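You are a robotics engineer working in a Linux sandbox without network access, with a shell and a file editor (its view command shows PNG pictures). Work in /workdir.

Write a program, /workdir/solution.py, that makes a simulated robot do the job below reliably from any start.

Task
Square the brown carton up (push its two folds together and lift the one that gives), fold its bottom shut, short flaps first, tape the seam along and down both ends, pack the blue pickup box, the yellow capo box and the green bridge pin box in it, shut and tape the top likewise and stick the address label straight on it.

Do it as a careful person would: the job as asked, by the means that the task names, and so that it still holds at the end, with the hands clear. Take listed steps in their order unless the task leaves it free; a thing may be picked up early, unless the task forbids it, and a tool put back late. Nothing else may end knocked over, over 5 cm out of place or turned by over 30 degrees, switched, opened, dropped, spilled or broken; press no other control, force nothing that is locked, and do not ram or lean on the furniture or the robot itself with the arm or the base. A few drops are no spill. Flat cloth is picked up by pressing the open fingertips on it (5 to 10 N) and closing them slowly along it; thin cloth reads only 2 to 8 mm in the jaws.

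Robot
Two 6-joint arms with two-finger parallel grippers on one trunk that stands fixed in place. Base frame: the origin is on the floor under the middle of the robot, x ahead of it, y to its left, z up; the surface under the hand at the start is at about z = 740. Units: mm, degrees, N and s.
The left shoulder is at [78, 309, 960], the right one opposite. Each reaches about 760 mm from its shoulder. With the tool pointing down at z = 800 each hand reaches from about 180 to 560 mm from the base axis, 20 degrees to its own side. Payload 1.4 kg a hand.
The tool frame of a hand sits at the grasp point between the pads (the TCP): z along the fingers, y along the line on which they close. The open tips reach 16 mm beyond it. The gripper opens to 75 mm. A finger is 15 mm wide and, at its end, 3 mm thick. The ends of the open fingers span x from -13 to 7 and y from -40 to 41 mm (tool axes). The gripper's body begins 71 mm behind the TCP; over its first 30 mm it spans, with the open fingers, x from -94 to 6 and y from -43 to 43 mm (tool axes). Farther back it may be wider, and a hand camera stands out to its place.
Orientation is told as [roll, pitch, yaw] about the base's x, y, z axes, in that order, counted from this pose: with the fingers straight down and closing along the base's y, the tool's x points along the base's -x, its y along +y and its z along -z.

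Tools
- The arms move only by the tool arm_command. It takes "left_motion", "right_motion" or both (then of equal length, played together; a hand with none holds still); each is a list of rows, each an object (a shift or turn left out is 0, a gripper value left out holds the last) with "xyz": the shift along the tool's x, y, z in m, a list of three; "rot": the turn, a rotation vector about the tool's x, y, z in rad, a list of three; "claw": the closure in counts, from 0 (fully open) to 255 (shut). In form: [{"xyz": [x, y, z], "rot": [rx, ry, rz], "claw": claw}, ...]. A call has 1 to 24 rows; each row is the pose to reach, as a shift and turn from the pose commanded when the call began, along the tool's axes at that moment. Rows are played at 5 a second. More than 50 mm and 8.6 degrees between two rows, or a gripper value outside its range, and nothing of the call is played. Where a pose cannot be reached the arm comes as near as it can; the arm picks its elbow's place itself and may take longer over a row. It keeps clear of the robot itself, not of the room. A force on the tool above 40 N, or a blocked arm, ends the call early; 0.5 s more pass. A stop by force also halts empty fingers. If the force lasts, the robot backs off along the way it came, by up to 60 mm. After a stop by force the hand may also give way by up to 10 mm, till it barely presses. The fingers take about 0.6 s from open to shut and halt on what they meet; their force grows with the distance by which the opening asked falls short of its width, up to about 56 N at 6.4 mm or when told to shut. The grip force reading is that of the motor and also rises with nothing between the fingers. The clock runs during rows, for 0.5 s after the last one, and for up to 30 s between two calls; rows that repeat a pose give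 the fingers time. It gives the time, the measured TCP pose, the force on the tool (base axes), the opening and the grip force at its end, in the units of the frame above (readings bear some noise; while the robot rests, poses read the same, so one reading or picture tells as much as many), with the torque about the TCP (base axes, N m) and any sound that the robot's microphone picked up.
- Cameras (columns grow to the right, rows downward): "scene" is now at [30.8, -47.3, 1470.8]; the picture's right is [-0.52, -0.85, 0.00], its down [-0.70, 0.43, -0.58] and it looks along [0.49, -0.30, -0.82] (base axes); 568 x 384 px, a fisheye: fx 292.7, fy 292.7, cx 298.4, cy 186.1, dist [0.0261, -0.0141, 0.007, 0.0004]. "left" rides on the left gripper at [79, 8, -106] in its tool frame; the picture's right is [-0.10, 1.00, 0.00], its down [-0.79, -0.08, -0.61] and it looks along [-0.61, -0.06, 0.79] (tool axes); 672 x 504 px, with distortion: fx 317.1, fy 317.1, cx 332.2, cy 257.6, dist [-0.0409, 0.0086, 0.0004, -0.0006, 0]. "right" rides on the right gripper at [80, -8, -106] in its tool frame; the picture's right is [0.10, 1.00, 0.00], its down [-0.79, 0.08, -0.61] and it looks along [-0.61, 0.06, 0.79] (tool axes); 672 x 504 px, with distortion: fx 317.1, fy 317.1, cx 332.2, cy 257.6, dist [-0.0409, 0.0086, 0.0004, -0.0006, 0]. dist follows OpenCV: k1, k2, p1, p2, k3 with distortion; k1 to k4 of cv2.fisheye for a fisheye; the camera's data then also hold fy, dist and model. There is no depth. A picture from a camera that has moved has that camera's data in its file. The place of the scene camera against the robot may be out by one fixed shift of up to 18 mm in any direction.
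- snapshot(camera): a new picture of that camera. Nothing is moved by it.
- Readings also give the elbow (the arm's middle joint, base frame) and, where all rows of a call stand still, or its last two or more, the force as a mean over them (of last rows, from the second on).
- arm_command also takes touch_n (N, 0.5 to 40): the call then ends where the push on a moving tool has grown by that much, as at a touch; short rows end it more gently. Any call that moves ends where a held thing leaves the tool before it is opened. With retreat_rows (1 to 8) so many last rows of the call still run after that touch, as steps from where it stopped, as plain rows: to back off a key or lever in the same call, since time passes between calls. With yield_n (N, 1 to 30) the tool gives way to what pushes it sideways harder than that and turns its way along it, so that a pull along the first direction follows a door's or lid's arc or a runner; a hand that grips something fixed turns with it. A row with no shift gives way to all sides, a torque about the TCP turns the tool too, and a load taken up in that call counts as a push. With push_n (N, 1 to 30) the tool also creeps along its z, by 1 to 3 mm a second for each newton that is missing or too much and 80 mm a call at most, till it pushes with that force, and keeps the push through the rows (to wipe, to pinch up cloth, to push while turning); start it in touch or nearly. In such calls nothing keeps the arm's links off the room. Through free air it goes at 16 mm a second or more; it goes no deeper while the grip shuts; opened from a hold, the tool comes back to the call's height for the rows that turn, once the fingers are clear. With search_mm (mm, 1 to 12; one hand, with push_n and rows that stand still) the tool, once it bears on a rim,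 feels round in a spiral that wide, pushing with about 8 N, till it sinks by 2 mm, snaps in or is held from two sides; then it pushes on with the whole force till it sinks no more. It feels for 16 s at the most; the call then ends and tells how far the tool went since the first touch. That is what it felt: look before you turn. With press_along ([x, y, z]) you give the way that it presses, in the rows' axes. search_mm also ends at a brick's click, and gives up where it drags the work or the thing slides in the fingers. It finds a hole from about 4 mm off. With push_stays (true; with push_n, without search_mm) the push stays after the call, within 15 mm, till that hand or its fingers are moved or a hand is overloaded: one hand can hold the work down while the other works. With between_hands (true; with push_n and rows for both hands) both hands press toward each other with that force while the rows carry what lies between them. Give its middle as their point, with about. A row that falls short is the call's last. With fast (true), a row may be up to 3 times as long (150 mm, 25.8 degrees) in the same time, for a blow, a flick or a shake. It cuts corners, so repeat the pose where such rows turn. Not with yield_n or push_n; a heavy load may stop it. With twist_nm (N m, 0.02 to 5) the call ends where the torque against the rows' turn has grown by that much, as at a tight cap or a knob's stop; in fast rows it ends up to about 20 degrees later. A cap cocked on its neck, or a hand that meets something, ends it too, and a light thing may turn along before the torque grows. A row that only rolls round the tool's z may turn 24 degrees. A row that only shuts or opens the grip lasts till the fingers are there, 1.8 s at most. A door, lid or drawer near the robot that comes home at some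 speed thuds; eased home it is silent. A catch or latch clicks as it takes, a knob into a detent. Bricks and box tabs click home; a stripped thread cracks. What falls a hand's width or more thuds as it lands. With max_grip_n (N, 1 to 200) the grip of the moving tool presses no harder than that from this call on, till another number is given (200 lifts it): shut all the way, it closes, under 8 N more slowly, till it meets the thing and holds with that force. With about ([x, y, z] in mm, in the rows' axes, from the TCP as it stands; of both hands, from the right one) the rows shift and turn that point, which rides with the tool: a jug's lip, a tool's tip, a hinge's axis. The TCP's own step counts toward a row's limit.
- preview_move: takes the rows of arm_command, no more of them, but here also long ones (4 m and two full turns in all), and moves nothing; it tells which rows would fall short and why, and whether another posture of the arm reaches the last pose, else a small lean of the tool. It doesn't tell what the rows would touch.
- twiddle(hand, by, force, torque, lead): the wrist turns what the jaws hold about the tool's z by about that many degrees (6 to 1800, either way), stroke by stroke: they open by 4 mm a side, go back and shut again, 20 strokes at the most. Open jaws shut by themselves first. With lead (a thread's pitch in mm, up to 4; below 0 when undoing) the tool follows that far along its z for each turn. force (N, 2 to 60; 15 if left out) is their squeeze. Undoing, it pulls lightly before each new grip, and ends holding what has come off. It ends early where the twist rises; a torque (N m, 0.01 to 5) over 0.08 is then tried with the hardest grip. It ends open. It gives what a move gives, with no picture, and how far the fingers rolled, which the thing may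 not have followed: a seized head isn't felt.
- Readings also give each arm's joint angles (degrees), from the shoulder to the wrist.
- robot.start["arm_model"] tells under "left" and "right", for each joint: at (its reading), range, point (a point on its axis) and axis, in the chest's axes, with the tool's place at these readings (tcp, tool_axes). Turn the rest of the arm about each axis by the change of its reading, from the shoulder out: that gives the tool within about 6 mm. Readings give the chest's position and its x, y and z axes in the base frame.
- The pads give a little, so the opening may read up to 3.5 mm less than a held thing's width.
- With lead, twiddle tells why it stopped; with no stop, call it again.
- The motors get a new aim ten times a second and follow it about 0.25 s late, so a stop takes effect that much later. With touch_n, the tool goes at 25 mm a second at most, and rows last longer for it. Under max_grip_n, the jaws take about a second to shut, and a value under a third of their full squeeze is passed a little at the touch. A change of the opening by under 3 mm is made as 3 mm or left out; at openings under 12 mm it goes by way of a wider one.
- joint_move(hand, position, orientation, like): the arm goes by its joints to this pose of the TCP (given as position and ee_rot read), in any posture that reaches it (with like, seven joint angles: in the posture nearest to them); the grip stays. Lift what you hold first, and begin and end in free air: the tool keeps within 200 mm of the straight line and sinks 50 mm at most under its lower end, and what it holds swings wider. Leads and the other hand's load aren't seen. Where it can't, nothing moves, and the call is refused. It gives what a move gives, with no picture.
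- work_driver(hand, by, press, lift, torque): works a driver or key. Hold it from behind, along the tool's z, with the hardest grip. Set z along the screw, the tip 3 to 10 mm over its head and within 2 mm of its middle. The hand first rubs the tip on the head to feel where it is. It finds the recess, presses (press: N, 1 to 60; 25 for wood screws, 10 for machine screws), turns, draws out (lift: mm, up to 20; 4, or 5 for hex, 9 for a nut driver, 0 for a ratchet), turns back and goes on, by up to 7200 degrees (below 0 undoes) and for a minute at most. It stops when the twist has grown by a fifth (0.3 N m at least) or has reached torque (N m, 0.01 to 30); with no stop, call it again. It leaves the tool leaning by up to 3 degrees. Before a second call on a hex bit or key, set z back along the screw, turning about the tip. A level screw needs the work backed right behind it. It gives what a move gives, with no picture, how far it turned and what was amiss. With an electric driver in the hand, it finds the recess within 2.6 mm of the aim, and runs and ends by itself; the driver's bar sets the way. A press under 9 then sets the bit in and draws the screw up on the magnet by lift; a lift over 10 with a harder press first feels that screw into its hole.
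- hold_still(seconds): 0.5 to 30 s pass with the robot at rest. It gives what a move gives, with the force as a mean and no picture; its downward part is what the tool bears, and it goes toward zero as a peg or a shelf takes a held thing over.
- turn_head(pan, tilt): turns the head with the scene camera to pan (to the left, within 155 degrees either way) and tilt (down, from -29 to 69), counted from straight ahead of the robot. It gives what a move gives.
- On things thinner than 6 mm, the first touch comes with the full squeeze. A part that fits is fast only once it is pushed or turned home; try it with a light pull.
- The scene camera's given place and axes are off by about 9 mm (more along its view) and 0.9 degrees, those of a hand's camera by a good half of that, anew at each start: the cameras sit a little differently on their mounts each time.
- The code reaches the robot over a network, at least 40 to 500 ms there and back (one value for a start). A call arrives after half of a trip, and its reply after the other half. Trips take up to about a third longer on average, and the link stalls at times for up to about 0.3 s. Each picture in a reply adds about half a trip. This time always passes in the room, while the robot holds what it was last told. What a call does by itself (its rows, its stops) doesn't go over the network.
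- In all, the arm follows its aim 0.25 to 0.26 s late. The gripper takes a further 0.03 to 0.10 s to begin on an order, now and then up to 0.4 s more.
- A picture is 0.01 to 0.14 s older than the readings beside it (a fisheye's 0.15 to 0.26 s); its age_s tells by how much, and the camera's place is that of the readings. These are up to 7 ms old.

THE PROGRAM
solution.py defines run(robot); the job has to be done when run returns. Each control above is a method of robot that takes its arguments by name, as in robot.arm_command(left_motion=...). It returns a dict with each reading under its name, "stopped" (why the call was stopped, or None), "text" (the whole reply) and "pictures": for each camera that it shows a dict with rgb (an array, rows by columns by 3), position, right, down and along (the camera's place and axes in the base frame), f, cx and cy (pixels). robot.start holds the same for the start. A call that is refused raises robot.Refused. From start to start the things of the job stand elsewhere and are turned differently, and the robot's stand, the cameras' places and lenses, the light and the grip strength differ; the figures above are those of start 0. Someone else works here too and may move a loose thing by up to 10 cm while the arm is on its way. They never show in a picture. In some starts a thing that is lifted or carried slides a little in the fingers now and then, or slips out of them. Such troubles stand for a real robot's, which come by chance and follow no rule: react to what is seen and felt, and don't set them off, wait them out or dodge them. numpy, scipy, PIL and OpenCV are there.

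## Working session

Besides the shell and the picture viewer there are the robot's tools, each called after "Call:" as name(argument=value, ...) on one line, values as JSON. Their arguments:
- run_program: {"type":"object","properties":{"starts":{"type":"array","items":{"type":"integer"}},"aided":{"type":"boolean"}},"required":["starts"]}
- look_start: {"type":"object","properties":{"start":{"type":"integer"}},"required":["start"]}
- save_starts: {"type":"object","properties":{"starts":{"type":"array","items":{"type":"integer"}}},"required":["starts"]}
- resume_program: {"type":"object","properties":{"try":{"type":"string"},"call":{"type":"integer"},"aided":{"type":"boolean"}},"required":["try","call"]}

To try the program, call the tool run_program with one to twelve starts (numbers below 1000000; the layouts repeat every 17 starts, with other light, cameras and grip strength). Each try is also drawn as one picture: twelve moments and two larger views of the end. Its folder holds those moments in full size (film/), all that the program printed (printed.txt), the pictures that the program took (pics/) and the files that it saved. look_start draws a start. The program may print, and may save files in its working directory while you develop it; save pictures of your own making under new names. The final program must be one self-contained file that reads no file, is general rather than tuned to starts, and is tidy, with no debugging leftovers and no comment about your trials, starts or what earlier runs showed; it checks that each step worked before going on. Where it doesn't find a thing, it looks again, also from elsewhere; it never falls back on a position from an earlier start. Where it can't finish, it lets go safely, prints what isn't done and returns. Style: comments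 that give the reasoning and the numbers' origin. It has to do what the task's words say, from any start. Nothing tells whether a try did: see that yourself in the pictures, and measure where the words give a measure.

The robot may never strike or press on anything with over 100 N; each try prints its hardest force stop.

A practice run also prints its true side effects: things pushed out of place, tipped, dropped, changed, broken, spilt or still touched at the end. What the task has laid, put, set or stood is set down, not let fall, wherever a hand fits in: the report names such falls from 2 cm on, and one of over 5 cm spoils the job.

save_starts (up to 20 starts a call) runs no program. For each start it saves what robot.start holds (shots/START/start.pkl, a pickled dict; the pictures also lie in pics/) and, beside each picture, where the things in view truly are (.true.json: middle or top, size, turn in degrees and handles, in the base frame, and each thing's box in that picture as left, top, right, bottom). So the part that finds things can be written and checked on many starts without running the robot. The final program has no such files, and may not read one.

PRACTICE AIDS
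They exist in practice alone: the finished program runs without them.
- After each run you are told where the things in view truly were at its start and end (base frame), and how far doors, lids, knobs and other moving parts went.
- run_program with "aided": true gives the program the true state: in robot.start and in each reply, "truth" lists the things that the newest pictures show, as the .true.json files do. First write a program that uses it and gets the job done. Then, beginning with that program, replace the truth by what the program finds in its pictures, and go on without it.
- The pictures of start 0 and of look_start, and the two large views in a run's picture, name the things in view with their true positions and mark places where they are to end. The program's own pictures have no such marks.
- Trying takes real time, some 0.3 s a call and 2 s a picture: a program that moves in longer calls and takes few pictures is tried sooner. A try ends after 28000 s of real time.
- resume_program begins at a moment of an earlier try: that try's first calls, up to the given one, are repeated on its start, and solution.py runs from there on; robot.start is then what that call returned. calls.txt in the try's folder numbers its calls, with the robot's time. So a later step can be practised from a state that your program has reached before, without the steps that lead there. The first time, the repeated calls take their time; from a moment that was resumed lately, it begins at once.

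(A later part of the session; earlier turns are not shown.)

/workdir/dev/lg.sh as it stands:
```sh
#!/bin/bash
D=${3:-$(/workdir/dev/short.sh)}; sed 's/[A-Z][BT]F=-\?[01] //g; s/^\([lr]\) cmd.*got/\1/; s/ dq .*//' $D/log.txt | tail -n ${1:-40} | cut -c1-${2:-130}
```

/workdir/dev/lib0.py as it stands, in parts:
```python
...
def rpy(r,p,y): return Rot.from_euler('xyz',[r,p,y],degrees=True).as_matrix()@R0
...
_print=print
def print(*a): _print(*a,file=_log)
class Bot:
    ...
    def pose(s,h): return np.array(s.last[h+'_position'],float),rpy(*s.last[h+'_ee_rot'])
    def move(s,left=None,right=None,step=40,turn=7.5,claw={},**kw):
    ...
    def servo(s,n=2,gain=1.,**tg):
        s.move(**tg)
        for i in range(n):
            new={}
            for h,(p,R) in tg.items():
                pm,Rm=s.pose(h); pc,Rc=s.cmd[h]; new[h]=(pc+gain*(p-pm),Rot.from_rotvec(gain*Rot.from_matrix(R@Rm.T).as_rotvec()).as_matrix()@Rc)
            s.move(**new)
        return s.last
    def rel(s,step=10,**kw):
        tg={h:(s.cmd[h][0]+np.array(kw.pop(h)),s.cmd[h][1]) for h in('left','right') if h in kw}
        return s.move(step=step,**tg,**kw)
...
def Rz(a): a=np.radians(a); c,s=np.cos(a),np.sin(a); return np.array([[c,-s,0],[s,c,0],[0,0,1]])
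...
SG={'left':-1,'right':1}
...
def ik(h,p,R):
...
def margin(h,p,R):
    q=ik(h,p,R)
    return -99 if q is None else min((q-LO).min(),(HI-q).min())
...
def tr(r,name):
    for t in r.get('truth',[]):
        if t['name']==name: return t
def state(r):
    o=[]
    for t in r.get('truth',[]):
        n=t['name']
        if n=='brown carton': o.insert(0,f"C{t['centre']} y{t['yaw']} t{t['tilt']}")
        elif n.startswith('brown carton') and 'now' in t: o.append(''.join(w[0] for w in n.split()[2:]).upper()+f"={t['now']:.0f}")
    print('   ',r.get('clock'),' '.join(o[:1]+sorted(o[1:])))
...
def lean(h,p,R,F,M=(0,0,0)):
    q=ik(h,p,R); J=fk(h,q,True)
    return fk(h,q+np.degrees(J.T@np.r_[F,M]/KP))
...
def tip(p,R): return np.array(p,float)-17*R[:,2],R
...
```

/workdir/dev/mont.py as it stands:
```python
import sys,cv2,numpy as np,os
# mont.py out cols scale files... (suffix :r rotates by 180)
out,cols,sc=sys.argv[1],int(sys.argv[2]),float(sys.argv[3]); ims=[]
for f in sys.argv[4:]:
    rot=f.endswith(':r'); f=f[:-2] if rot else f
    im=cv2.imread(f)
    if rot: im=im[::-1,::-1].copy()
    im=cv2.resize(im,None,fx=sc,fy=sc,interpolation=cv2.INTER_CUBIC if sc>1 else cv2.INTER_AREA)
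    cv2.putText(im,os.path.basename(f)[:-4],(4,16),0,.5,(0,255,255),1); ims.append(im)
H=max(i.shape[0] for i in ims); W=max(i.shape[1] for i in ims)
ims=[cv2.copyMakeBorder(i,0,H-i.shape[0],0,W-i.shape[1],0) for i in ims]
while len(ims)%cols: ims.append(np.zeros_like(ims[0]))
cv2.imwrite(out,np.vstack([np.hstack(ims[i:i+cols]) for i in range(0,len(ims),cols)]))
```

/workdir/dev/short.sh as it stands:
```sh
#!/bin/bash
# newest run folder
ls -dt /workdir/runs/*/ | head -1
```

```bash
cd /workdir
cat > tmp/top.py <<'E'
import pickle,json,glob,numpy as np,cv2
ims=[]
xs=np.arange(800,100,-3.3); ys=np.arange(450,-850,-3.3)
for s in range(17):
    st=pickle.load(open(f'shots/{s}/start.pkl','rb')); c=st['pictures']['scene']
    X,Y=np.meshgrid(xs,ys,indexing='ij'); P=np.stack([X,Y,X*0+740],-1)-c['position']
    Q=P@np.array([c['right'],c['down'],c['along']]).T
    r=np.hypot(Q[...,0],Q[...,1]); t=np.arctan2(r,Q[...,2]); k=c['dist']; td=t*(1+k[0]*t**2+k[1]*t**4+k[2]*t**6+k[3]*t**8)
    im=cv2.remap(np.ascontiguousarray(c['rgb'][...,::-1]),(c['f']*td*Q[...,0]/r+c['cx']).astype('f4'),(c['fy']*td*Q[...,1]/r+c['cy']).astype('f4'),cv2.INTER_LINEAR)
    im=(255*(im/255.)**.7).astype('u1')
    px=lambda x,y:(int((450-y)/3.3),int((800-x)/3.3))
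    for x in range(200,800,100): cv2.line(im,px(x,450),px(x,420),(0,255,255),1)
    for y in (300,0,-300): cv2.line(im,px(100,y),px(140,y),(0,255,255),1)
    T={}
    for f in glob.glob(f'shots/{s}/pics/*.true.json'):
        for t in json.load(open(f))['things']: T.setdefault(t['name'],t)
    print(s,*[f"{n.split()[-2][:4]}:{[int(v) for v in T[n]['centre'][:2]]}{T[n]['yaw']:.0f}" for n in T if n in('brown carton','red tape gun','address label') or n.endswith(' box') and 'goal' not in n or 'leaflet' in n or 'card' in n and 'yaw' in T[n]])
    cv2.putText(im,str(s),(4,18),0,.6,(0,255,255),2); ims.append(im)
ims.append(ims[0]*0)
cv2.imwrite('tmp/a.png',np.vstack([np.hstack(ims[i:i+3]) for i in range(0,18,3)]))
E
python3 tmp/top.py
```

```text
0 brow:[316, -141]-73 pick:[301, 97]33 capo:[437, 114]108 pin:[465, 1]-165 addr:[571, 99]-75
1 pick:[223, 50]-92 capo:[308, 50]-89 pin:[411, 80]-6 addr:[528, 50]-90
2 brow:[414, -90]-88 pick:[367, 196]-94 capo:[480, 97]-87 pin:[575, 79]-49 addr:[700, 174]-105
3 brow:[345, -100]-76 pick:[238, 213]-95 capo:[369, 104]-88 pin:[474, 131]139 addr:[580, 146]-96
4 brow:[376, -22]-88 pick:[379, 268]-40 capo:[353, 153]-171 pin:[542, 133]-126 addr:[647, 233]-104
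5 brow:[351, -13]-79 pick:[277, 197]-77 capo:[381, 208]-127 pin:[529, 238]121 addr:[626, 160]-79
6 brow:[501, -102]-91 pick:[381, 182]156 capo:[551, 184]-86 pin:[416, 75]-168 addr:[628, 100]-90
7 brow:[533, -175]-90 pick:[392, 131]-91 capo:[533, 129]176 pin:[631, 43]80 addr:[728, 50]-90
8 brow:[323, -242]-78 pick:[277, -5]-31 capo:[439, 60]36 pin:[404, -56]-5 addr:[569, 25]-92
9 brow:[299, -197]-92 pick:[211, -10]137 capo:[297, 115]-56 pin:[393, 60]-94 addr:[541, 80]-86
10 brow:[533, -158]-113 pick:[406, 75]-62 capo:[536, 53]124 pin:[639, 43]71 addr:[728, 29]-95
11 brow:[386, -157]-86 pick:[261, 81]111 capo:[411, 72]136 pin:[453, 190]128 addr:[584, 97]-85
12 brow:[431, -73]-81 pick:[359, 181]-84 capo:[439, 126]-92 pin:[531, 121]115 addr:[653, 152]-55
13 brow:[409, -154]-91 pick:[358, 119]36 capo:[583, -3]-87 pin:[501, 22]-139 addr:[693, 100]-56
14 pick:[295, 3]-89 capo:[406, 24]98 pin:[549, 9]3 addr:[658, 91]-104
15 brow:[468, -122]-87 pick:[350, 36]-111 capo:[468, 64]122 pin:[558, 87]-106 addr:[715, 47]-61
16 brow:[455, -85]-79 pick:[288, 241]101 capo:[369, 109]133 pin:[414, 230]-61 addr:[660, 143]-98
```

View /workdir/tmp/a.png

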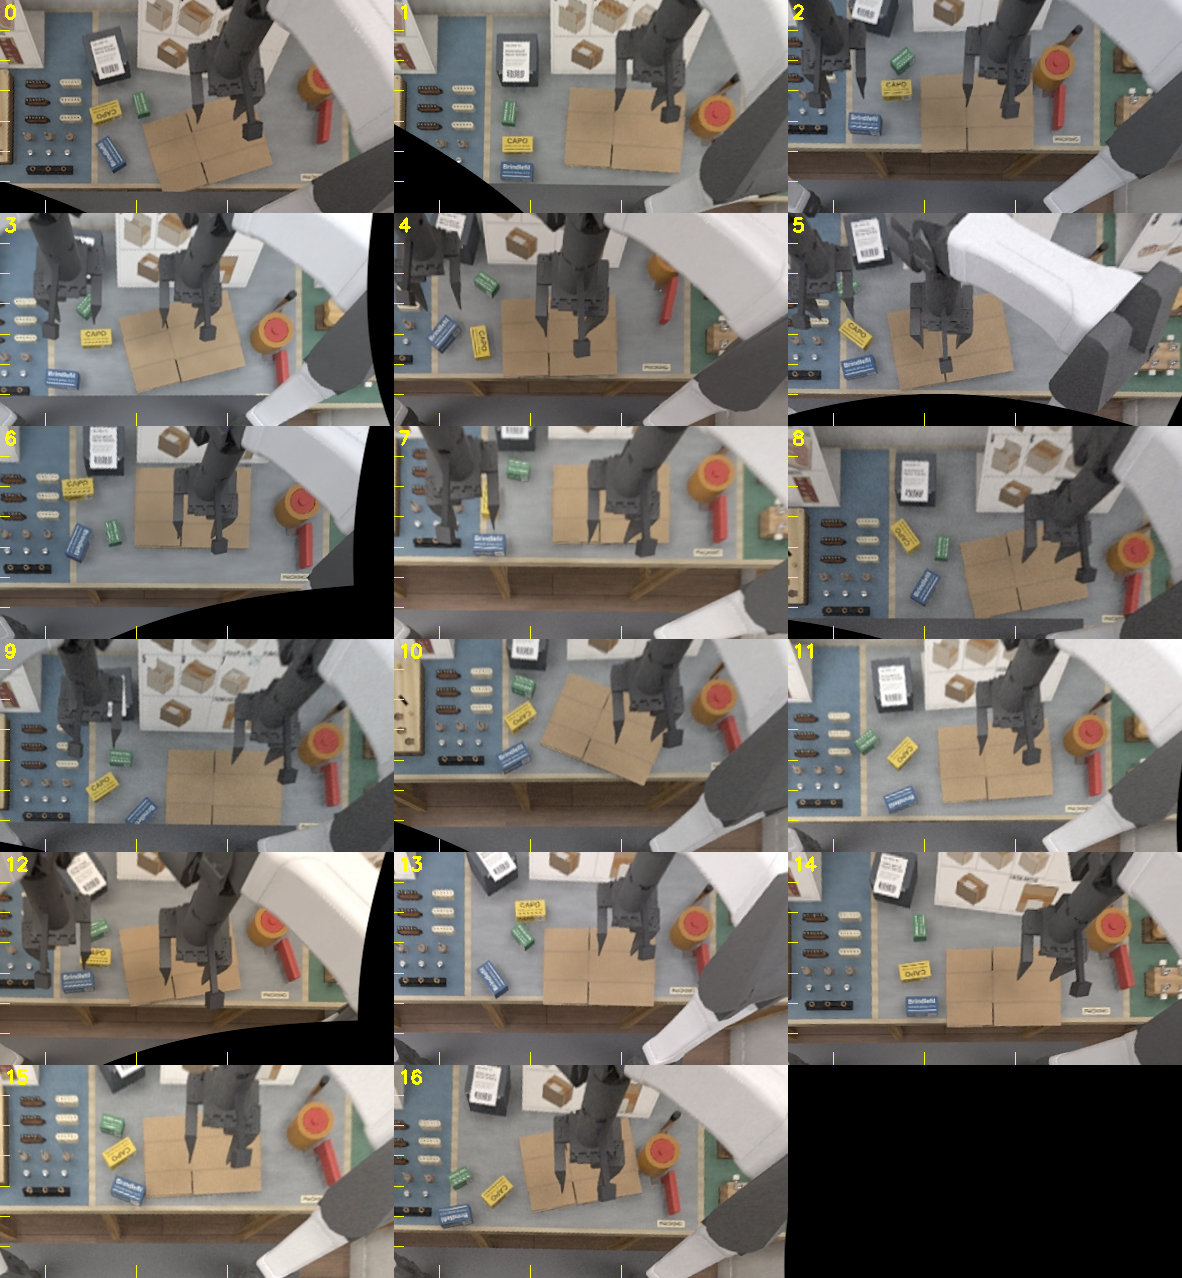

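```bash
cd /workdir; cat >> dev/lib0.py <<'E'
def frame(tz,tx):
    tz=np.array(tz,float)/np.linalg.norm(tz); tx=np.array(tx,float)-tz*(tz@tx); tx/=np.linalg.norm(tx)
    return np.array([tx,np.cross(tz,tx),tz]).T
def side_pose(h,c,yaw,phi,beta,gap=0,cam=1):
    u=Rz(yaw)[:,0]; v=Rz(yaw)[:,1]; n=-SG[h]*u
    w=np.cos(np.radians(phi))*v+np.sin(np.radians(phi))*Z
    R=frame(np.cos(np.radians(beta))*n+np.sin(np.radians(beta))*w,cam*n)
    return tip(c-n*(113.5+gap),R)
E
cat > tmp/t.py <<'E'
exec(open('dev/lib0.py').read())
for c in ([330,-200,830],[330,-60,830],[420,-150,830],[520,-200,830],[520,-60,830]):
  for cam in (1,-1):
    for beta in (40,52):
        o=[]
        for h in('left','right'):
            o.append([int(margin(h,*side_pose(h,np.array(c,float),-90,phi,beta,0,cam))) for phi in (0,-20,-45,-70,-90,-110)])
        _print(c,cam,beta,*o)
E
python3 tmp/t.py
```

```text
[330, -200, 830] 1 40 [-25, -4, -3, -15, -23, -28] [-178, 11, 26, 37, 24, 10]
[330, -200, 830] 1 52 [-26, 1, -5, -16, -20, -21] [-44, 14, 31, 46, 32, 15]
[330, -200, 830] -1 40 [-22, 3, 34, 46, 55, 41] [-197, -50, -39, -19, -7, 1]
[330, -200, 830] -1 52 [-16, 16, 42, 56, 64, 48] [-77, -15, -11, -2, 4, 10]
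[330, -60, 830] 1 40 [-50, -25, 10, 5, 3, 4] [-54, -10, 16, 30, 38, 34]
[330, -60, 830] 1 52 [-58, -28, 7, 3, 3, 5] [-69, -30, 7, 26, 33, 32]
[330, -60, 830] -1 40 [-59, -30, 9, 25, 42, 35] [-84, -56, 1, 23, 32, 31]
[330, -60, 830] -1 52 [-53, -16, 14, 32, 49, 44] [-89, -65, 0, 23, 40, 30]
[420, -150, 830] 1 40 [-16, 4, 5, -3, -7, -9] [-20, 16, 25, 35, 27, 7]
[420, -150, 830] 1 52 [-20, 6, 4, -3, -5, -4] [-30, 21, 36, 45, 33, 9]
[420, -150, 830] -1 40 [-20, 4, 39, 56, 47, 36] [-44, 11, 4, 6, 9, 3]
[420, -150, 830] -1 52 [-17, 13, 44, 64, 57, 30] [-53, -2, 18, 18, 19, 6]
[520, -200, 830] 1 40 [6, 17, 5, -3, -8, -10] [3, 15, 25, 27, -2, -99]
[520, -200, 830] 1 52 [3, 16, 5, -2, -5, -99] [-4, 27, 36, 41, 9, -99]
[520, -200, 830] -1 40 [2, 25, 55, 57, 46, -99] [-14, 7, -1, 0, 3, -99]
[520, -200, 830] -1 52 [4, 31, 56, 65, 15, -99] [-21, 18, 12, 11, 12, -99]
[520, -60, 830] 1 40 [-3, 20, 17, 14, 13, 14] [-4, 27, 33, 36, 31, -1]
[520, -60, 830] 1 52 [-9, 18, 16, 13, 12, 5] [-12, 20, 30, 31, 31, -6]
[520, -60, 830] -1 40 [-13, 13, 45, 46, 40, -99] [-20, 14, 30, 30, 30, -99]
[520, -60, 830] -1 52 [-14, 16, 47, 52, 39, -99] [-24, 11, 34, 35, 31, -99]
```

```bash
cd /workdir; ls runs/00[2-5]_start0/pics/*.png | tr '\n' ' ' | sed 's/runs\///g; s/_start0\/pics//g'; echo; sed -n '/^def run/,$p' runs/005_start0/solution.py | head -40; ls tmp
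```

```text
002/000_left.png 002/000_right.png 002/000_scene.png 002/002_right.png 002/005_right.png 002/008_right.png 002/010_left.png 003/000_left.png 003/000_right.png 003/000_scene.png 003/002_right.png 003/004_right.png 003/007_right.png 003/009_right.png 003/011_right.png 003/014_right.png 003/016_right.png 003/018_right.png 003/021_left.png 003/023_left.png 003/025_left.png 003/029_left.png 003/032_left.png 003/034_left.png 003/037_left.png 004/000_left.png 004/000_right.png 004/000_scene.png 004/002_right.png 004/004_right.png 004/007_right.png 004/009_right.png 004/014_right.png 004/016_right.png 004/018_left.png 004/021_left.png 004/023_left.png 004/025_left.png 004/026_scene.png 005/000_left.png 005/000_right.png 005/000_scene.png 005/002_right.png 005/004_right.png 005/007_right.png 005/011_right.png 005/014_right.png 005/016_left.png 005/018_left.png 005/021_left.png 005/023_left.png 005/024_scene.png 
def run(robot):
    b=Bot(robot)
    h='right'
    R=rpy(0,0,-5)
    b.move(right=([400,-520,880],rpy(0,-10,-20))); r=robot.snapshot(camera=h)
    b.move(right=([400,-575,840],R)); r=robot.snapshot(camera=h)
    b.move(right=([400,-575,768],R),step=20); r=robot.snapshot(camera=h)
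    r=b.move(right=([400,-575,768],R),claw={'right':255});  r=robot.hold_still(seconds=1); print(r['right_grip_width'],r['right_grip_force'])
    r=b.move(right=([400,-560,850],R),step=20); r=robot.snapshot(camera=h); print([t for t in r['truth'] if 'gun' in t['name']])
    b.move(right=([300,-230,880],rpy(0,0,90)))
    r=robot.snapshot(camera=h); print([t for t in r['truth'] if 'gun' in t['name']])
    for t,d,R in [([320,0,880],220,rpy(0,-25,-60)),([320,20,880],170,rpy(0,-25,-60)),([320,20,880],180,rpy(0,-70,-90)),([320,20,880],180,rpy(0,-60,-120))]:
        p,R=look('left',t,d,R,10); print(margin('left',p,R))
        b.move(left=(p,R)); r=robot.snapshot(camera='left')
    r=robot.snapshot(camera='scene')
    print([t for t in r['truth'] if 'gun' in t['name']])
a.png
geo.py
m.png
m2.png
m3.png
s0big.png
scenes0.png
scenes1.png
t.py
top.py
```

```bash
cd /workdir; P=runs/005_start0/pics; python3 dev/mont.py tmp/a.png 2 1 $P/002_right.png:r $P/018_left.png:r $P/021_left.png:r $P/023_left.png:r
```

```text
(no output)
```

View /workdir/tmp/a.png

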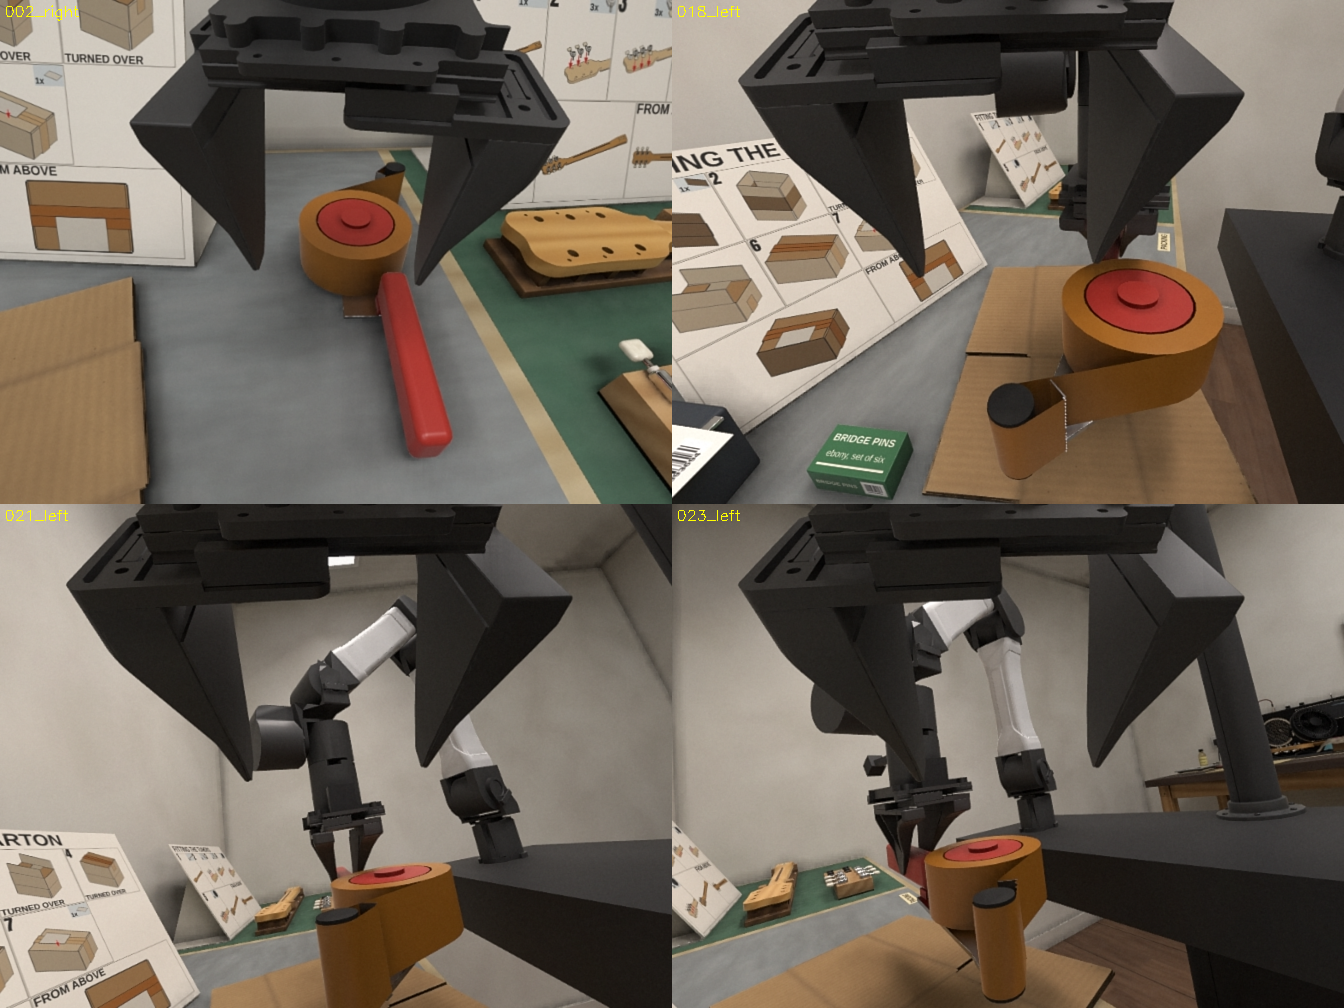

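```bash
cd /workdir; cat runs/003_start0/pics/014_right.json; echo; python3 dev/mont.py tmp/a.png 4 .45 runs/003_start0/pics/0{07,09,11,14,16,18}_right.png:r runs/004_start0/pics/0{02,04,07,09,14,16}_right.png:r
```

```text
{"position": [530.0, -392.1, 921.0], "right": [0.9656, 0.2524, -0.0623], "down": [0.1105, -0.1814, 0.9772], "along": [0.2353, -0.9505, -0.203], "f": 317.1, "cx": 332.2, "cy": 257.6, "fy": 317.1, "dist": [-0.0409, 0.0086, 0.0004, -0.0006, 0], "model": "radial", "age_s": 0.056}
```

View /workdir/tmp/a.png

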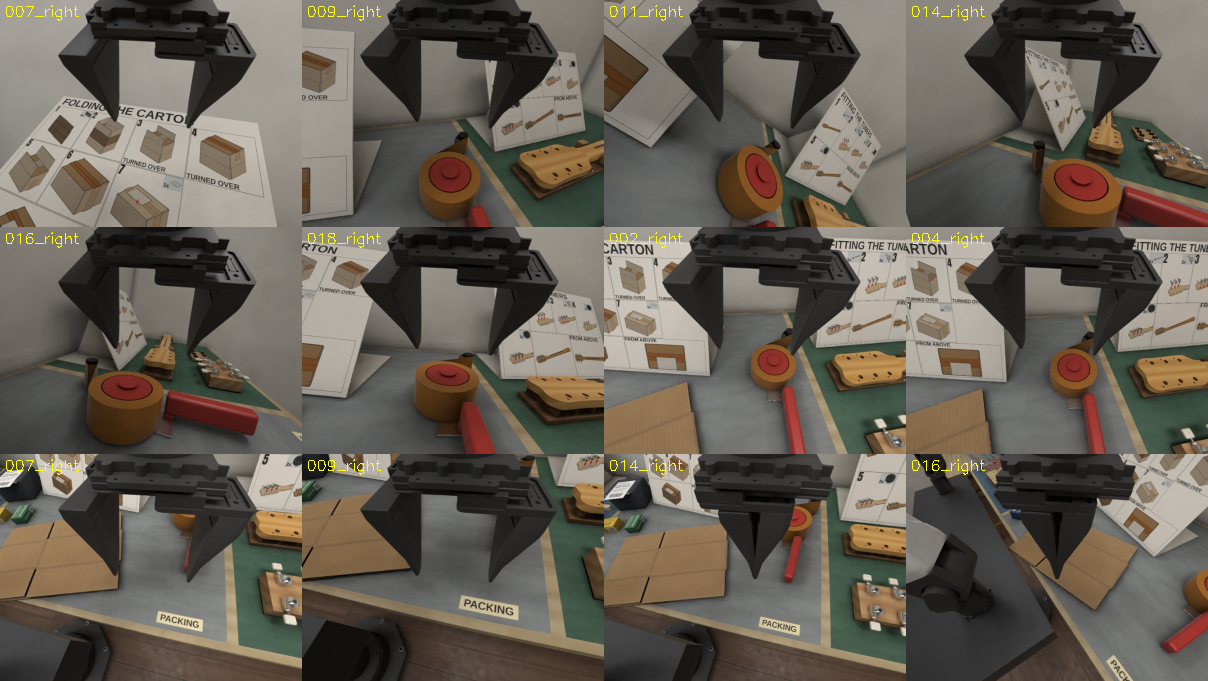

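```bash
cd /workdir; cat > tmp/t.py <<'E'
exec(open('dev/lib0.py').read())
def gunpose(roller,s,al,slant,flip=0):
    a=np.radians(al); gx=-np.sin(a)*s-np.cos(a)*Z; gy=-np.cos(a)*s+np.sin(a)*Z
    G=np.array([gx,gy,np.cross(gx,gy)]).T
    return roller+G@[-210,47,0], G@Rz(8+180*flip)@rpy(0,slant if flip else -slant,0)
for slant,flip in ((0,0),(25,0),(45,0),(0,1),(20,1)):
  _print('slant',slant,'flip',flip)
  for c in ([300,-150],[300,-300],[380,-150],[380,-300],[460,-150],[460,-300]):
    o=[]
    for sd in range(0,360,30):
        s=Rz(sd)[:,0]; m=99
        for z0 in (917,845):
            for sg,dz,al in ((-125,-50,0),(-125,5,10),(0,10,30),(110,10,40),(125,-50,45),(125,-55,20)):
                m=min(m,margin('right',*gunpose(np.r_[c,z0+dz]+sg*s,s,al,slant,flip)))
        o.append('%4d'%max(m,-99))
    _print(c,*o)
E
python3 tmp/t.py
```

```text
slant 0 flip 0
[300, -150]  -99  -99  -99  -54  -54  -99  -99  -99  -99  -99  -99  -99
[300, -300]  -99  -99  -54  -54  -99  -99  -99  -99  -99  -99  -99  -99
[380, -150]  -99  -99  -54  -54  -54  -54  -99  -99  -99  -99  -99  -99
[380, -300]  -99  -99  -54  -54  -59  -99  -99  -99  -99  -99  -99  -99
[460, -150]  -99  -99  -54  -54  -54  -54  -99  -99  -99  -99  -99  -99
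[460, -300]  -99  -54  -54  -54  -54  -54  -99  -99  -99  -99  -99  -99
slant 25 flip 0
[300, -150]  -99  -99  -99  -54  -47  -58  -59  -99  -99  -99  -99  -99
[300, -300]  -99  -99  -42  -57  -56  -57  -46  -99  -99  -99  -99  -99
[380, -150]  -99  -99  -99  -55  -54  -30   -5  -99  -99  -99  -99  -99
[380, -300]  -99  -99  -53  -60  -37  -32  -99  -99  -99  -99  -99  -99
[460, -150]  -99  -99  -99  -59  -45  -23  -99  -99  -99  -99  -99  -99
[460, -300]  -99  -99  -59  -54  -32  -99  -99  -99  -99  -99  -99  -99
slant 45 flip 0
[300, -150]  -99  -99  -99  -99  -45  -56  -50  -99  -99  -99  -99  -99
[300, -300]  -99  -99  -57  -30  -31  -53  -46  -99  -99  -99  -99  -99
[380, -150]  -99  -99  -99  -99  -52  -59  -99  -99  -99  -99  -99  -99
[380, -300]  -99  -99  -99  -58  -53  -28  -99  -99  -99  -99  -99  -99
[460, -150]  -99  -99  -99  -99  -61  -27  -99  -99  -99  -99  -99  -99
[460, -300]  -99  -99  -99  -54  -45  -99  -99  -99  -99  -99  -99  -99
slant 0 flip 1
[300, -150]  -99  -99  -99    1   11    0  -99  -99  -99  -99  -99  -99
[300, -300]  -99  -99   -4    9   -2  -99  -99  -99  -99  -99  -99  -99
[380, -150]  -99  -99    1    5   17   -4  -99  -99  -99  -99  -99  -99
[380, -300]  -99  -99    1   17   -1  -99  -99  -99  -99  -99  -99  -99
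[460, -150]  -99  -99  -99   18   19    0  -99  -99  -99  -99  -99  -99
[460, -300]  -99  -99    9   22    5   -8  -99  -99  -99  -99  -99  -99
slant 20 flip 1
[300, -150]  -99  -99  -99  -99   11   16  -27  -99  -99  -99  -99  -99
[300, -300]  -99  -99  -36    9   10  -65  -99  -99  -99  -99  -99  -99
[380, -150]  -99  -99  -99   10   21   12  -99  -99  -99  -99  -99  -99
[380, -300]  -99  -99  -99   15   17    0  -99  -99  -99  -99  -99  -99
[460, -150]  -99  -99  -99   15   32   12  -99  -99  -99  -99  -99  -99
[460, -300]  -99  -99  -99   23   20  -99  -99  -99  -99  -99  -99  -99
```

```bash
cd /workdir
cat >> dev/lib0.py <<'E'
SL=22
def gunpose(roller,s,al,slant=SL,off=(-213,46,0)):
    a=np.radians(al); gx=-np.sin(a)*s-np.cos(a)*Z; gy=-np.cos(a)*s+np.sin(a)*Z
    G=np.array([gx,gy,np.cross(gx,gy)]).T
    return roller+G@off, G@Rz(188)@rpy(0,slant,0)
def grab_gun(b,robot):
    r=robot.snapshot(camera='scene'); g=tr(r,'red tape gun'); print(g)
    for d in range(0,40,2):
        R=Rz(g['yaw']+188+d)@rpy(0,SL,0); p=np.array(g['handles'][0])+Rz(g['yaw']+8)@[25,0,0]
        if min(margin('right',p,R),margin('right',p+Z*90,R))>3: break
    print('misalign',d)
    for a in (60,120): b.move(right=([380,-480,920],Rz(-a)@rpy(0,0,0)),turn=8)
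    b.move(right=(p+Z*90,R),claw={'right':80}); b.servo(right=(p+Z*40,R),n=1)
    b.rel(right=[0,0,-40]); robot.snapshot(camera='right')
    b.play(right=[b.cmd['right']]*5,claw={'right':255})
    b.rel(right=[0,0,100],step=20); r=robot.snapshot(camera='right');  r=robot.snapshot(camera='scene'); print(tr(r,'red tape gun'))
E
cat dev/lib0.py > solution.py; cat >> solution.py <<'E'
def run(robot):
    b=Bot(robot); z=Z
    robot.turn_head(pan=-25,tilt=55)
    b.move(right=([250,-330,1000],rpy(0,0,-30)))
    r=robot.snapshot(camera='scene'); c=tr(r,'brown carton'); state(r)
    y=c['yaw']; u=Rz(y)[:,0]; v=Rz(y)[:,1];  o=np.array(c['centre']); o[2]=740
    P=lambda a,bb,cc: o+a*u+bb*v+cc*z
    grab_gun(b,robot)
    b.move(right=(b.cmd['right'][0]+[60,60,130],b.cmd['right'][1]))
    s=-u
    b.move(right=gunpose(P(230,0,80),s,30),turn=6); robot.snapshot(camera='scene')
    RL=Rz(y)@rpy(0,-35,0)
    b.move(left=tip(P(-60,0,120),RL)); robot.snapshot(camera='left')
    b.move(left=tip(P(-60,0,25),RL)); b.move(left=tip(P(-60,0,0),RL),step=5); b.move(left=lean('left',b.pose('left')[0],RL,-z*8))
    robot.snapshot(camera='left')
    for hgt in (50,30,15,0): b.move(right=gunpose(P(230,0,hgt),s,30),step=5)
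    robot.snapshot(camera='left')
    for a in (200,170,140,110):
        r=b.move(right=gunpose(P(a,0,0),s,30),step=6); robot.snapshot(camera='left'); print(r['right_wrist_torque'],r['text'][-300:] if 'sound' in r['text'] or 'micro' in r['text'] else '')
    r=robot.snapshot(camera='scene'); print([t for t in r['truth'] if 'tape' in t['name']])
E
cat > tmp/t.py <<'E'
exec(open('dev/lib0.py').read())
for a in (230,110):
  for h in (80,0):
    for al in (30,0,-30,-50): _print(a,h,al,margin('right',*gunpose(np.array([400,-157-a,740.+h]),np.array([0,1.,0]),al)))
E
python3 tmp/t.py | tr '\n' ';'
```

```text
230 80 30 28.831092623741938;230 80 0 39.7746694622972;230 80 -30 32.13735678725218;230 80 -50 19.907845939594935;230 0 30 14.737961526655795;230 0 0 25.128718091274038;230 0 -30 32.13735678725218;230 0 -50 19.907845939594935;110 80 30 38.39820029990295;110 80 0 34.656103477144086;110 80 -30 33.10374596322711;110 80 -50 28.618646447682387;110 0 30 27.21367210731833;110 0 0 18.930719176775057;110 0 -30 22.507089415180957;110 0 -50 28.618646447682387;
```

Call:
run_program(starts=[11], aided=true)

```text
start 11: the program crashed; ended at 4 s after 4 calls; force stops 0; side effects: none; picture: runs/020_start11/film.png
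truly, at the start (base frame, mm): brown carton middle [386.0, -157.0, 742.0], turned -86.0 degrees; blue pickup box middle [261.0, 81.0, 758.0], turned 111.0 degrees; brown carton inside top [342.0, -160.0, 818.0], turned -86.0 degrees; yellow capo box middle [411.0, 72.0, 754.0], turned 136.0 degrees; green bridge pin box middle [453.0, 190.0, 753.0], turned 128.0 degrees; address label middle [584.0, 97.0, 815.0], turned -85.0 degrees; knurled brass nut middle [256.0, 400.0, 756.0], turned -90.0 degrees; chrome dome knob middle [310.0, 410.0, 749.0], turned -90.0 degrees; knurled brass nut middle [256.0, 350.0, 756.0], turned -90.0 degrees; new potentiometer middle [363.0, 417.0, 758.0], turned -90.0 degrees; chrome dome knob middle [310.0, 350.0, 749.0], turned -90.0 degrees; nut rail middle [256.0, 350.0, 747.0], turned -90.0 degrees; brown carton left bottom flap middle [299.0, -128.0, 748.0], turned to 0.0 degrees (shut 90.0, open 0.0); brown carton front bottom flap middle [298.0, -163.0, 742.0], turned to 0.0 degrees (shut 90.0, open 0.0); new potentiometer middle [363.0, 349.0, 758.0], turned -90.0 degrees; knurled brass nut middle [256.0, 300.0, 756.0], turned -90.0 degrees
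truly, at the end (base frame, mm): brown carton middle [386.0, -157.0, 742.0], turned -86.0 degrees; blue pickup box middle [261.0, 81.0, 758.0], turned 111.0 degrees; brown carton inside top [342.0, -160.0, 818.0], turned -86.0 degrees; yellow capo box middle [411.0, 72.0, 754.0], turned 136.0 degrees; green bridge pin box middle [453.0, 190.0, 753.0], turned 128.0 degrees; address label middle [584.0, 97.0, 815.0], turned -85.0 degrees; knurled brass nut middle [256.0, 400.0, 756.0], turned -90.0 degrees; chrome dome knob middle [310.0, 410.0, 749.0], turned -90.0 degrees; knurled brass nut middle [256.0, 350.0, 756.0], turned -90.0 degrees; new potentiometer middle [363.0, 417.0, 758.0], turned -90.0 degrees; chrome dome knob middle [310.0, 350.0, 749.0], turned -90.0 degrees; nut rail middle [256.0, 350.0, 747.0], turned -90.0 degrees; new potentiometer middle [363.0, 349.0, 758.0], turned -90.0 degrees; knurled brass nut middle [256.0, 300.0, 756.0], turned -90.0 degrees; brown carton back bottom flap middle [307.0, -313.0, 751.0], turned to 0.0 degrees (shut 90.0, open 0.0); chrome dome knob middle [310.0, 290.0, 749.0], turned -90.0 degrees
truly, parts that move: brown carton left bottom flap turns from 90 (shut) to 0 (open) degrees: 0 at the start, 0 to 0 on the way, 0 at the end; brown carton front bottom flap turns from 90 (shut) to 0 (open) degrees: 0 at the start, 0 to 0 on the way, 0 at the end; brown carton back bottom flap turns from 90 (shut) to 0 (open) degrees: 0 at the start, 0 to 0 on the way, 0 at the end
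Traceback (most recent call last):
  File "solution.py", line 174, in run
    grab_gun(b,robot)
    ~~~~~~~~^^^^^^^^^
  File "solution.py", line 159, in grab_gun
    R=Rz(g['yaw']+188+d)@rpy(0,SL,0); p=np.array(g['handles'][0])+Rz(g['yaw']+8)@[25,0,0]
         ~^^^^^^^
TypeError: 'NoneType' object is not subscriptable
```

```bash
cd /workdir; dev/lg.sh 50 200; ls $(dev/short.sh)/pics/*.png | xargs -n1 basename | tr '\n' ' '
```

```text
r [ 256.7 -331.5  997.7] [0.2, -0.1, -30.0] F [0.9, -0.8, 2.2] w 75.2
    None C[386.0, -157.0, 742.0] y-86.0 t0 BBF=0
None
000_left.png 000_right.png 000_scene.png 003_scene.png 004_scene.png 
```

```bash
cd /workdir; python3 - <<'E'
s=open('solution.py').read()
s=s.replace("b.move(right=([250,-330,1000],rpy(0,0,-30)))","b.move(right=([260,-450,980],rpy(0,0,-40)),left=([260,450,980],rpy(0,0,40))); b.move(right=([90,-560,950],rpy(0,0,-120)),left=([90,560,950],rpy(0,0,85)))")
s=s.replace("    for a in (60,120): b.move(right=([380,-480,920],Rz(-a)@rpy(0,0,0)),turn=8)\n","")
s=s.replace("    b.move(left=tip(P(-60,0,120),RL)); robot","    b.move(left=([330,300,950],rpy(0,-10,-10))); b.move(left=tip(P(-60,0,120),RL)); robot")
open('solution.py','w').write(s)
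s=open('dev/lib0.py').read()
s=s.replace("    for a in (60,120): b.move(right=([380,-480,920],Rz(-a)@rpy(0,0,0)),turn=8)\n","")
open('dev/lib0.py','w').write(s)
E
cat > tmp/t.py <<'E'
exec(open('dev/lib0.py').read())
for d in (0,10,20):
  R=Rz(2+188+d)@rpy(0,SL,0); _print(ik('right',[350,-530,769],R),R[:,2],R[:,0])
E
python3 tmp/t.py
```

```text
[-52.8  30.7 128.5  10.4  70.5 119. ] [ 0.4  0.1 -0.9] [0.9 0.2 0.4]
[-53.9  33.5 122.6  17.5  68.9 107.2] [ 0.4  0.1 -0.9] [0.9 0.3 0.4]
[-54.5  36.8 116.2  24.9  68.1  95.9] [ 0.3  0.2 -0.9] [0.8 0.5 0.4]
```

Call:
run_program(starts=[11], aided=true)

```text
start 11: the program crashed; ended at 8 s after 5 calls; force stops 0; side effects: none; picture: runs/021_start11/film.png
truly, at the start (base frame, mm): brown carton middle [386.0, -157.0, 742.0], turned -86.0 degrees; blue pickup box middle [261.0, 81.0, 758.0], turned 111.0 degrees; brown carton inside top [342.0, -160.0, 818.0], turned -86.0 degrees; yellow capo box middle [411.0, 72.0, 754.0], turned 136.0 degrees; green bridge pin box middle [453.0, 190.0, 753.0], turned 128.0 degrees; address label middle [584.0, 97.0, 815.0], turned -85.0 degrees; knurled brass nut middle [256.0, 400.0, 756.0], turned -90.0 degrees; chrome dome knob middle [310.0, 410.0, 749.0], turned -90.0 degrees; knurled brass nut middle [256.0, 350.0, 756.0], turned -90.0 degrees; new potentiometer middle [363.0, 417.0, 758.0], turned -90.0 degrees; chrome dome knob middle [310.0, 350.0, 749.0], turned -90.0 degrees; nut rail middle [256.0, 350.0, 747.0], turned -90.0 degrees; brown carton left bottom flap middle [299.0, -128.0, 748.0], turned to 0.0 degrees (shut 90.0, open 0.0); brown carton front bottom flap middle [298.0, -163.0, 742.0], turned to 0.0 degrees (shut 90.0, open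 0.0); new potentiometer middle [363.0, 349.0, 758.0], turned -90.0 degrees; knurled brass nut middle [256.0, 300.0, 756.0], turned -90.0 degrees
truly, at the end (base frame, mm): brown carton middle [386.0, -157.0, 742.0], turned -86.0 degrees; blue pickup box middle [261.0, 81.0, 758.0], turned 111.0 degrees; brown carton inside top [342.0, -160.0, 818.0], turned -86.0 degrees; yellow capo box middle [411.0, 72.0, 754.0], turned 136.0 degrees; green bridge pin box middle [453.0, 190.0, 753.0], turned 128.0 degrees; address label middle [584.0, 97.0, 815.0], turned -85.0 degrees; knurled brass nut middle [256.0, 400.0, 756.0], turned -90.0 degrees; bass side tuner middle [281.0, -700.0, 766.0], turned -90.0 degrees; knurled brass nut middle [256.0, 350.0, 756.0], turned -90.0 degrees; chrome dome knob middle [310.0, 410.0, 749.0], turned -90.0 degrees; nut rail middle [256.0, 350.0, 747.0], turned -90.0 degrees; bass side tuner middle [281.0, -755.0, 766.0], turned -90.0 degrees; treble side tuner middle [355.0, -700.0, 766.0], turned -90.0 degrees; knurled brass nut middle [256.0, 300.0, 756.0], turned -90.0 degrees; chrome dome knob middle [310.0, 350.0, 749.0], turned -90.0 degrees; new potentiometer middle [363.0, 417.0, 758.0], turned -90.0 degrees
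truly, parts that move: brown carton left bottom flap turns from 90 (shut) to 0 (open) degrees: 0 at the start, 0 to 0 on the way, 0 at the end; brown carton front bottom flap turns from 90 (shut) to 0 (open) degrees: 0 at the start, 0 to 0 on the way, 0 at the end; brown carton back bottom flap turns from 90 (shut) to 0 (open) degrees: 0 at the start, 0 to 0 on the way, 0 at the end
Traceback (most recent call last):
  File "solution.py", line 173, in run
    grab_gun(b,robot)
    ~~~~~~~~^^^^^^^^^
  File "solution.py", line 159, in grab_gun
    R=Rz(g['yaw']+188+d)@rpy(0,SL,0); p=np.array(g['handles'][0])+Rz(g['yaw']+8)@[25,0,0]
         ~^^^^^^^
TypeError: 'NoneType' object is not subscriptable
```

```bash
cd /workdir; dev/lg.sh 50 260; ls $(dev/short.sh)/pics/*.png | xargs -n1 basename | tr '\n' ' '
```

```text
l [259.5 450.2 975.3] [0.3, 0.6, 39.3] F [-0.6, -1.1, -0.9] w 75.2
r [ 257.8 -447.5  980.2] [-0.1, -0.2, -40.2] F [-1.1, 1.0, -1.4] w 75.2
l [ 89.1 558.9 948.4] [0.4, 0.2, 84.6] F [0.0, 0.0, -0.7] w 75.2
r [  89.  -555.3  949.6] [-0.4, 0.4, -119.5] F [-0.6, 1.9, 0.2] w 75.2
    None C[386.0, -157.0, 742.0] y-86.0 t0
None
000_left.png 000_right.png 000_scene.png 005_scene.png 006_scene.png 
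```

View /workdir/runs/021_start11/pics/005_scene.png

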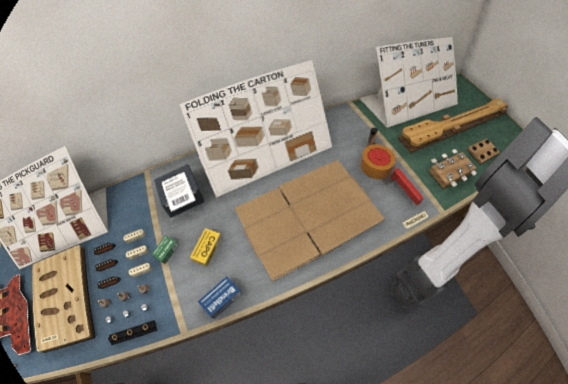

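```bash
cd /workdir; python3 - <<'E'
for f in('solution.py','dev/lib0.py'):
    s=open(f).read()
    s=s.replace("    r=robot.snapshot(camera='scene'); g=tr(r,'red tape gun'); print(g)\n","    g={'yaw':2,'handles':[[325,-536,769]]}\n")
    open(f,'w').write(s)
E
```

```text
(no output)
```

Call:
run_program(starts=[11], aided=true)

```text
start 11: the program ran to its end; ended at 32 s after 27 calls; force stops 0; side effects: order carton left is still touched; order carton left top is still touched; picture: runs/022_start11/film.png
truly, at the start (base frame, mm): brown carton middle [386.0, -157.0, 742.0], turned -86.0 degrees; blue pickup box middle [261.0, 81.0, 758.0], turned 111.0 degrees; brown carton inside top [342.0, -160.0, 818.0], turned -86.0 degrees; yellow capo box middle [411.0, 72.0, 754.0], turned 136.0 degrees; green bridge pin box middle [453.0, 190.0, 753.0], turned 128.0 degrees; address label middle [584.0, 97.0, 815.0], turned -85.0 degrees; knurled brass nut middle [256.0, 400.0, 756.0], turned -90.0 degrees; chrome dome knob middle [310.0, 410.0, 749.0], turned -90.0 degrees; knurled brass nut middle [256.0, 350.0, 756.0], turned -90.0 degrees; new potentiometer middle [363.0, 417.0, 758.0], turned -90.0 degrees; chrome dome knob middle [310.0, 350.0, 749.0], turned -90.0 degrees; nut rail middle [256.0, 350.0, 747.0], turned -90.0 degrees; brown carton left bottom flap middle [299.0, -128.0, 748.0], turned to 0.0 degrees (shut 90.0, open 0.0); brown carton front bottom flap middle [298.0, -163.0, 742.0], turned to 0.0 degrees (shut 90.0, open 0.0); new potentiometer middle [363.0, 349.0, 758.0], turned -90.0 degrees; knurled brass nut middle [256.0, 300.0, 756.0], turned -90.0 degrees
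truly, at the end (base frame, mm): brown carton middle [386.0, -158.0, 742.0], turned -86.0 degrees; blue pickup box middle [261.0, 81.0, 758.0], turned 111.0 degrees; brown carton inside top [342.0, -161.0, 818.0], turned -86.0 degrees; yellow capo box middle [411.0, 72.0, 754.0], turned 136.0 degrees; green bridge pin box middle [453.0, 190.0, 753.0], turned 128.0 degrees; address label middle [584.0, 97.0, 815.0], turned -85.0 degrees; brown carton left wall middle [384.0, -123.0, 748.0], turned to 2.0 degrees (shut 90.0, open 0.0); brown carton left top flap middle [469.0, -117.0, 748.0], turned to 0.0 degrees (shut 90.0, open 0.0); brown carton left bottom flap middle [299.0, -128.0, 748.0], turned to 0.0 degrees (shut 90.0, open 0.0); brown carton front top flap middle [475.0, -152.0, 742.0], turned to 0.0 degrees (shut 90.0, open 0.0); brown carton front bottom flap middle [298.0, -163.0, 742.0], turned to 0.0 degrees (shut 90.0, open 0.0); red tape gun middle [435.0, -513.0, 769.0], turned 6.0 degrees; treble side tuner middle [355.0, -700.0, 766.0], turned -90.0 degrees; brown carton right bottom flap middle [314.0, -348.0, 744.0], turned to -0.0 degrees (shut 90.0, open 0.0); brown carton right wall middle [398.0, -342.0, 744.0], turned to 2.0 degrees (shut 90.0, open 0.0); bass side tuner middle [281.0, -700.0, 766.0], turned -90.0 degrees
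truly, parts that move: brown carton left bottom flap turns from 90 (shut) to 0 (open) degrees: 0 at the start, 0 to 0 on the way, 0 at the end; brown carton front bottom flap turns from 90 (shut) to 0 (open) degrees: 0 at the start, 0 to 0 on the way, 0 at the end; brown carton back bottom flap turns from 90 (shut) to 0 (open) degrees: 0 at the start, 0 to 0 on the way, 0 at the end; brown carton back wall turns from 90 (shut) to 0 (open) degrees: 178 at the start, 178 to 178 on the way, 178 at the end; brown carton back top flap turns from 90 (shut) to 0 (open) degrees: 0 at the start, 0 to 0 on the way, 0 at the end; brown carton right wall turns from 90 (shut) to 0 (open) degrees: 2 at the start, 2 to 2 on the way, 2 at the end; brown carton right bottom flap turns from 90 (shut) to 0 (open) degrees: -0 at the start, -0 to -0 on the way, -0 at the end; brown carton right top flap turns from 90 (shut) to 0 (open) degrees: -0 at the start, -0 to -0 on the way, -0 at the end
```

```bash
cd /workdir; dev/lg.sh 34 220; ls $(dev/short.sh)/pics/*.png | xargs -n1 basename | tr '\n' ' '
```

```text
l [259.5 449.8 976. ] [0.3, 0.8, 39.3] F [-0.6, -1.4, -0.7] w 75.2
r [ 258.2 -447.8  979.7] [-0.1, -0.1, -39.9] F [0.1, -0.3, -0.4] w 75.2
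l [ 90.3 558.  948.6] [0.5, 0.2, 84.3] F [-0.4, -2.6, -1.8] w 75.2
r [  89.4 -554.8  949.8] [-0.5, 0.4, -119.5] F [-0.6, 2.5, -0.1] w 75.2
    None C[386.0, -157.0, 742.0] y-86.0 t0
misalign 4
r [ 346.6 -535.9  864.5] [1.0, 21.7, -165.6] F [0.4, -1.2, 0.7] w 51.2
r [ 349.4 -537.1  812.9] [0.9, 21.7, -165.6] F [0.5, 0.6, 0.8] w 51.2
r [ 348.3 -531.9  809. ] [0.1, 21.9, -166.0] F [-0.8, -1.3, 2.6] w 50.8
r [ 373.6 -546.7  804.8] [6.0, 29.0, -162.4] F [-3.9, 0.7, 11.5] w 50.8
r [ 377.9 -551.3  806.6] [7.5, 30.1, -161.9] F [-2.0, -0.8, 11.9] w 0.0
r [ 351.9 -523.   859.3] [-1.9, 22.8, -166.9] F [1.2, -1.2, -1.4] w 0.0
{'name': 'red tape gun', 'centre': [435.0, -513.0, 769.0], 'size': [307.0, 125.0, 58.0], 'yaw': 6.0, 'tilt': 0, 'foot_top_z': [740.0, 798.0], 'handles': [[344.0, -541.0, 769.0]]}
UNREACHABLE right [ 409.8 -466.2  995.1] -12.638745483367956
UNREACHABLE right [ 397.4 -319.9 1027.5] -60.594854950388395
l [326.7 298.3 951.1] [-0.6, -9.8, -9.3] F [-1.5, 0.5, -1.8] w 75.2
l [383.8 -87.8 879.1] [0.4, -35.2, -85.5] F [-2.2, 2.2, -0.3] w 75.2
l [385.3 -90.8 788.4] [0.9, -35.7, -86.1] F [0.6, -0.5, 1.3] w 75.2
l [385.  -91.1 770.5] [0.8, -35.8, -86.1] F [0.7, 1.2, 5.3] w 75.2
l [384.7 -89.9 769.4] [0.1, -34.9, -85.7] F [0.3, 0.1, 5.3] w 74.8
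UNREACHABLE right [ 397.4 -319.9  997.5] -61.06392367333214
UNREACHABLE right [ 397.4 -319.9  977.5] -61.71417229647017
UNREACHABLE right [ 397.4 -319.9  962.5] -60.32953895237685
UNREACHABLE right [ 397.4 -319.9  947.5] -60.40137462952495
UNREACHABLE right [ 395.3 -290.   947.5] -60.65861021335826
[0.03, -0.02, 0.02] 
UNREACHABLE right [ 393.2 -260.1  947.5] -60.91528777974125
[0.03, -0.02, 0.02] 
UNREACHABLE right [ 391.1 -230.2  947.5] -61.41533076654184
[0.03, -0.02, 0.02] 
UNREACHABLE right [ 389.  -200.2  947.5] -60.35067166162892
[0.03, -0.02, 0.02] 
[{'name': 'red tape gun', 'centre': [435.0, -513.0, 769.0], 'size': [307.0, 125.0, 58.0], 'yaw': 6.0, 'tilt': 0, 'foot_top_z': [740.0, 798.0], 'handles': [[344.0, -541.0, 769.0]]}]
000_left.png 000_right.png 000_scene.png 005_scene.png 011_right.png 014_right.png 015_scene.png 016_scene.png 020_left.png 024_left.png 025_left.png 027_left.png 028_left.png 029_left.png 030_left.png 031_scene.png 
```

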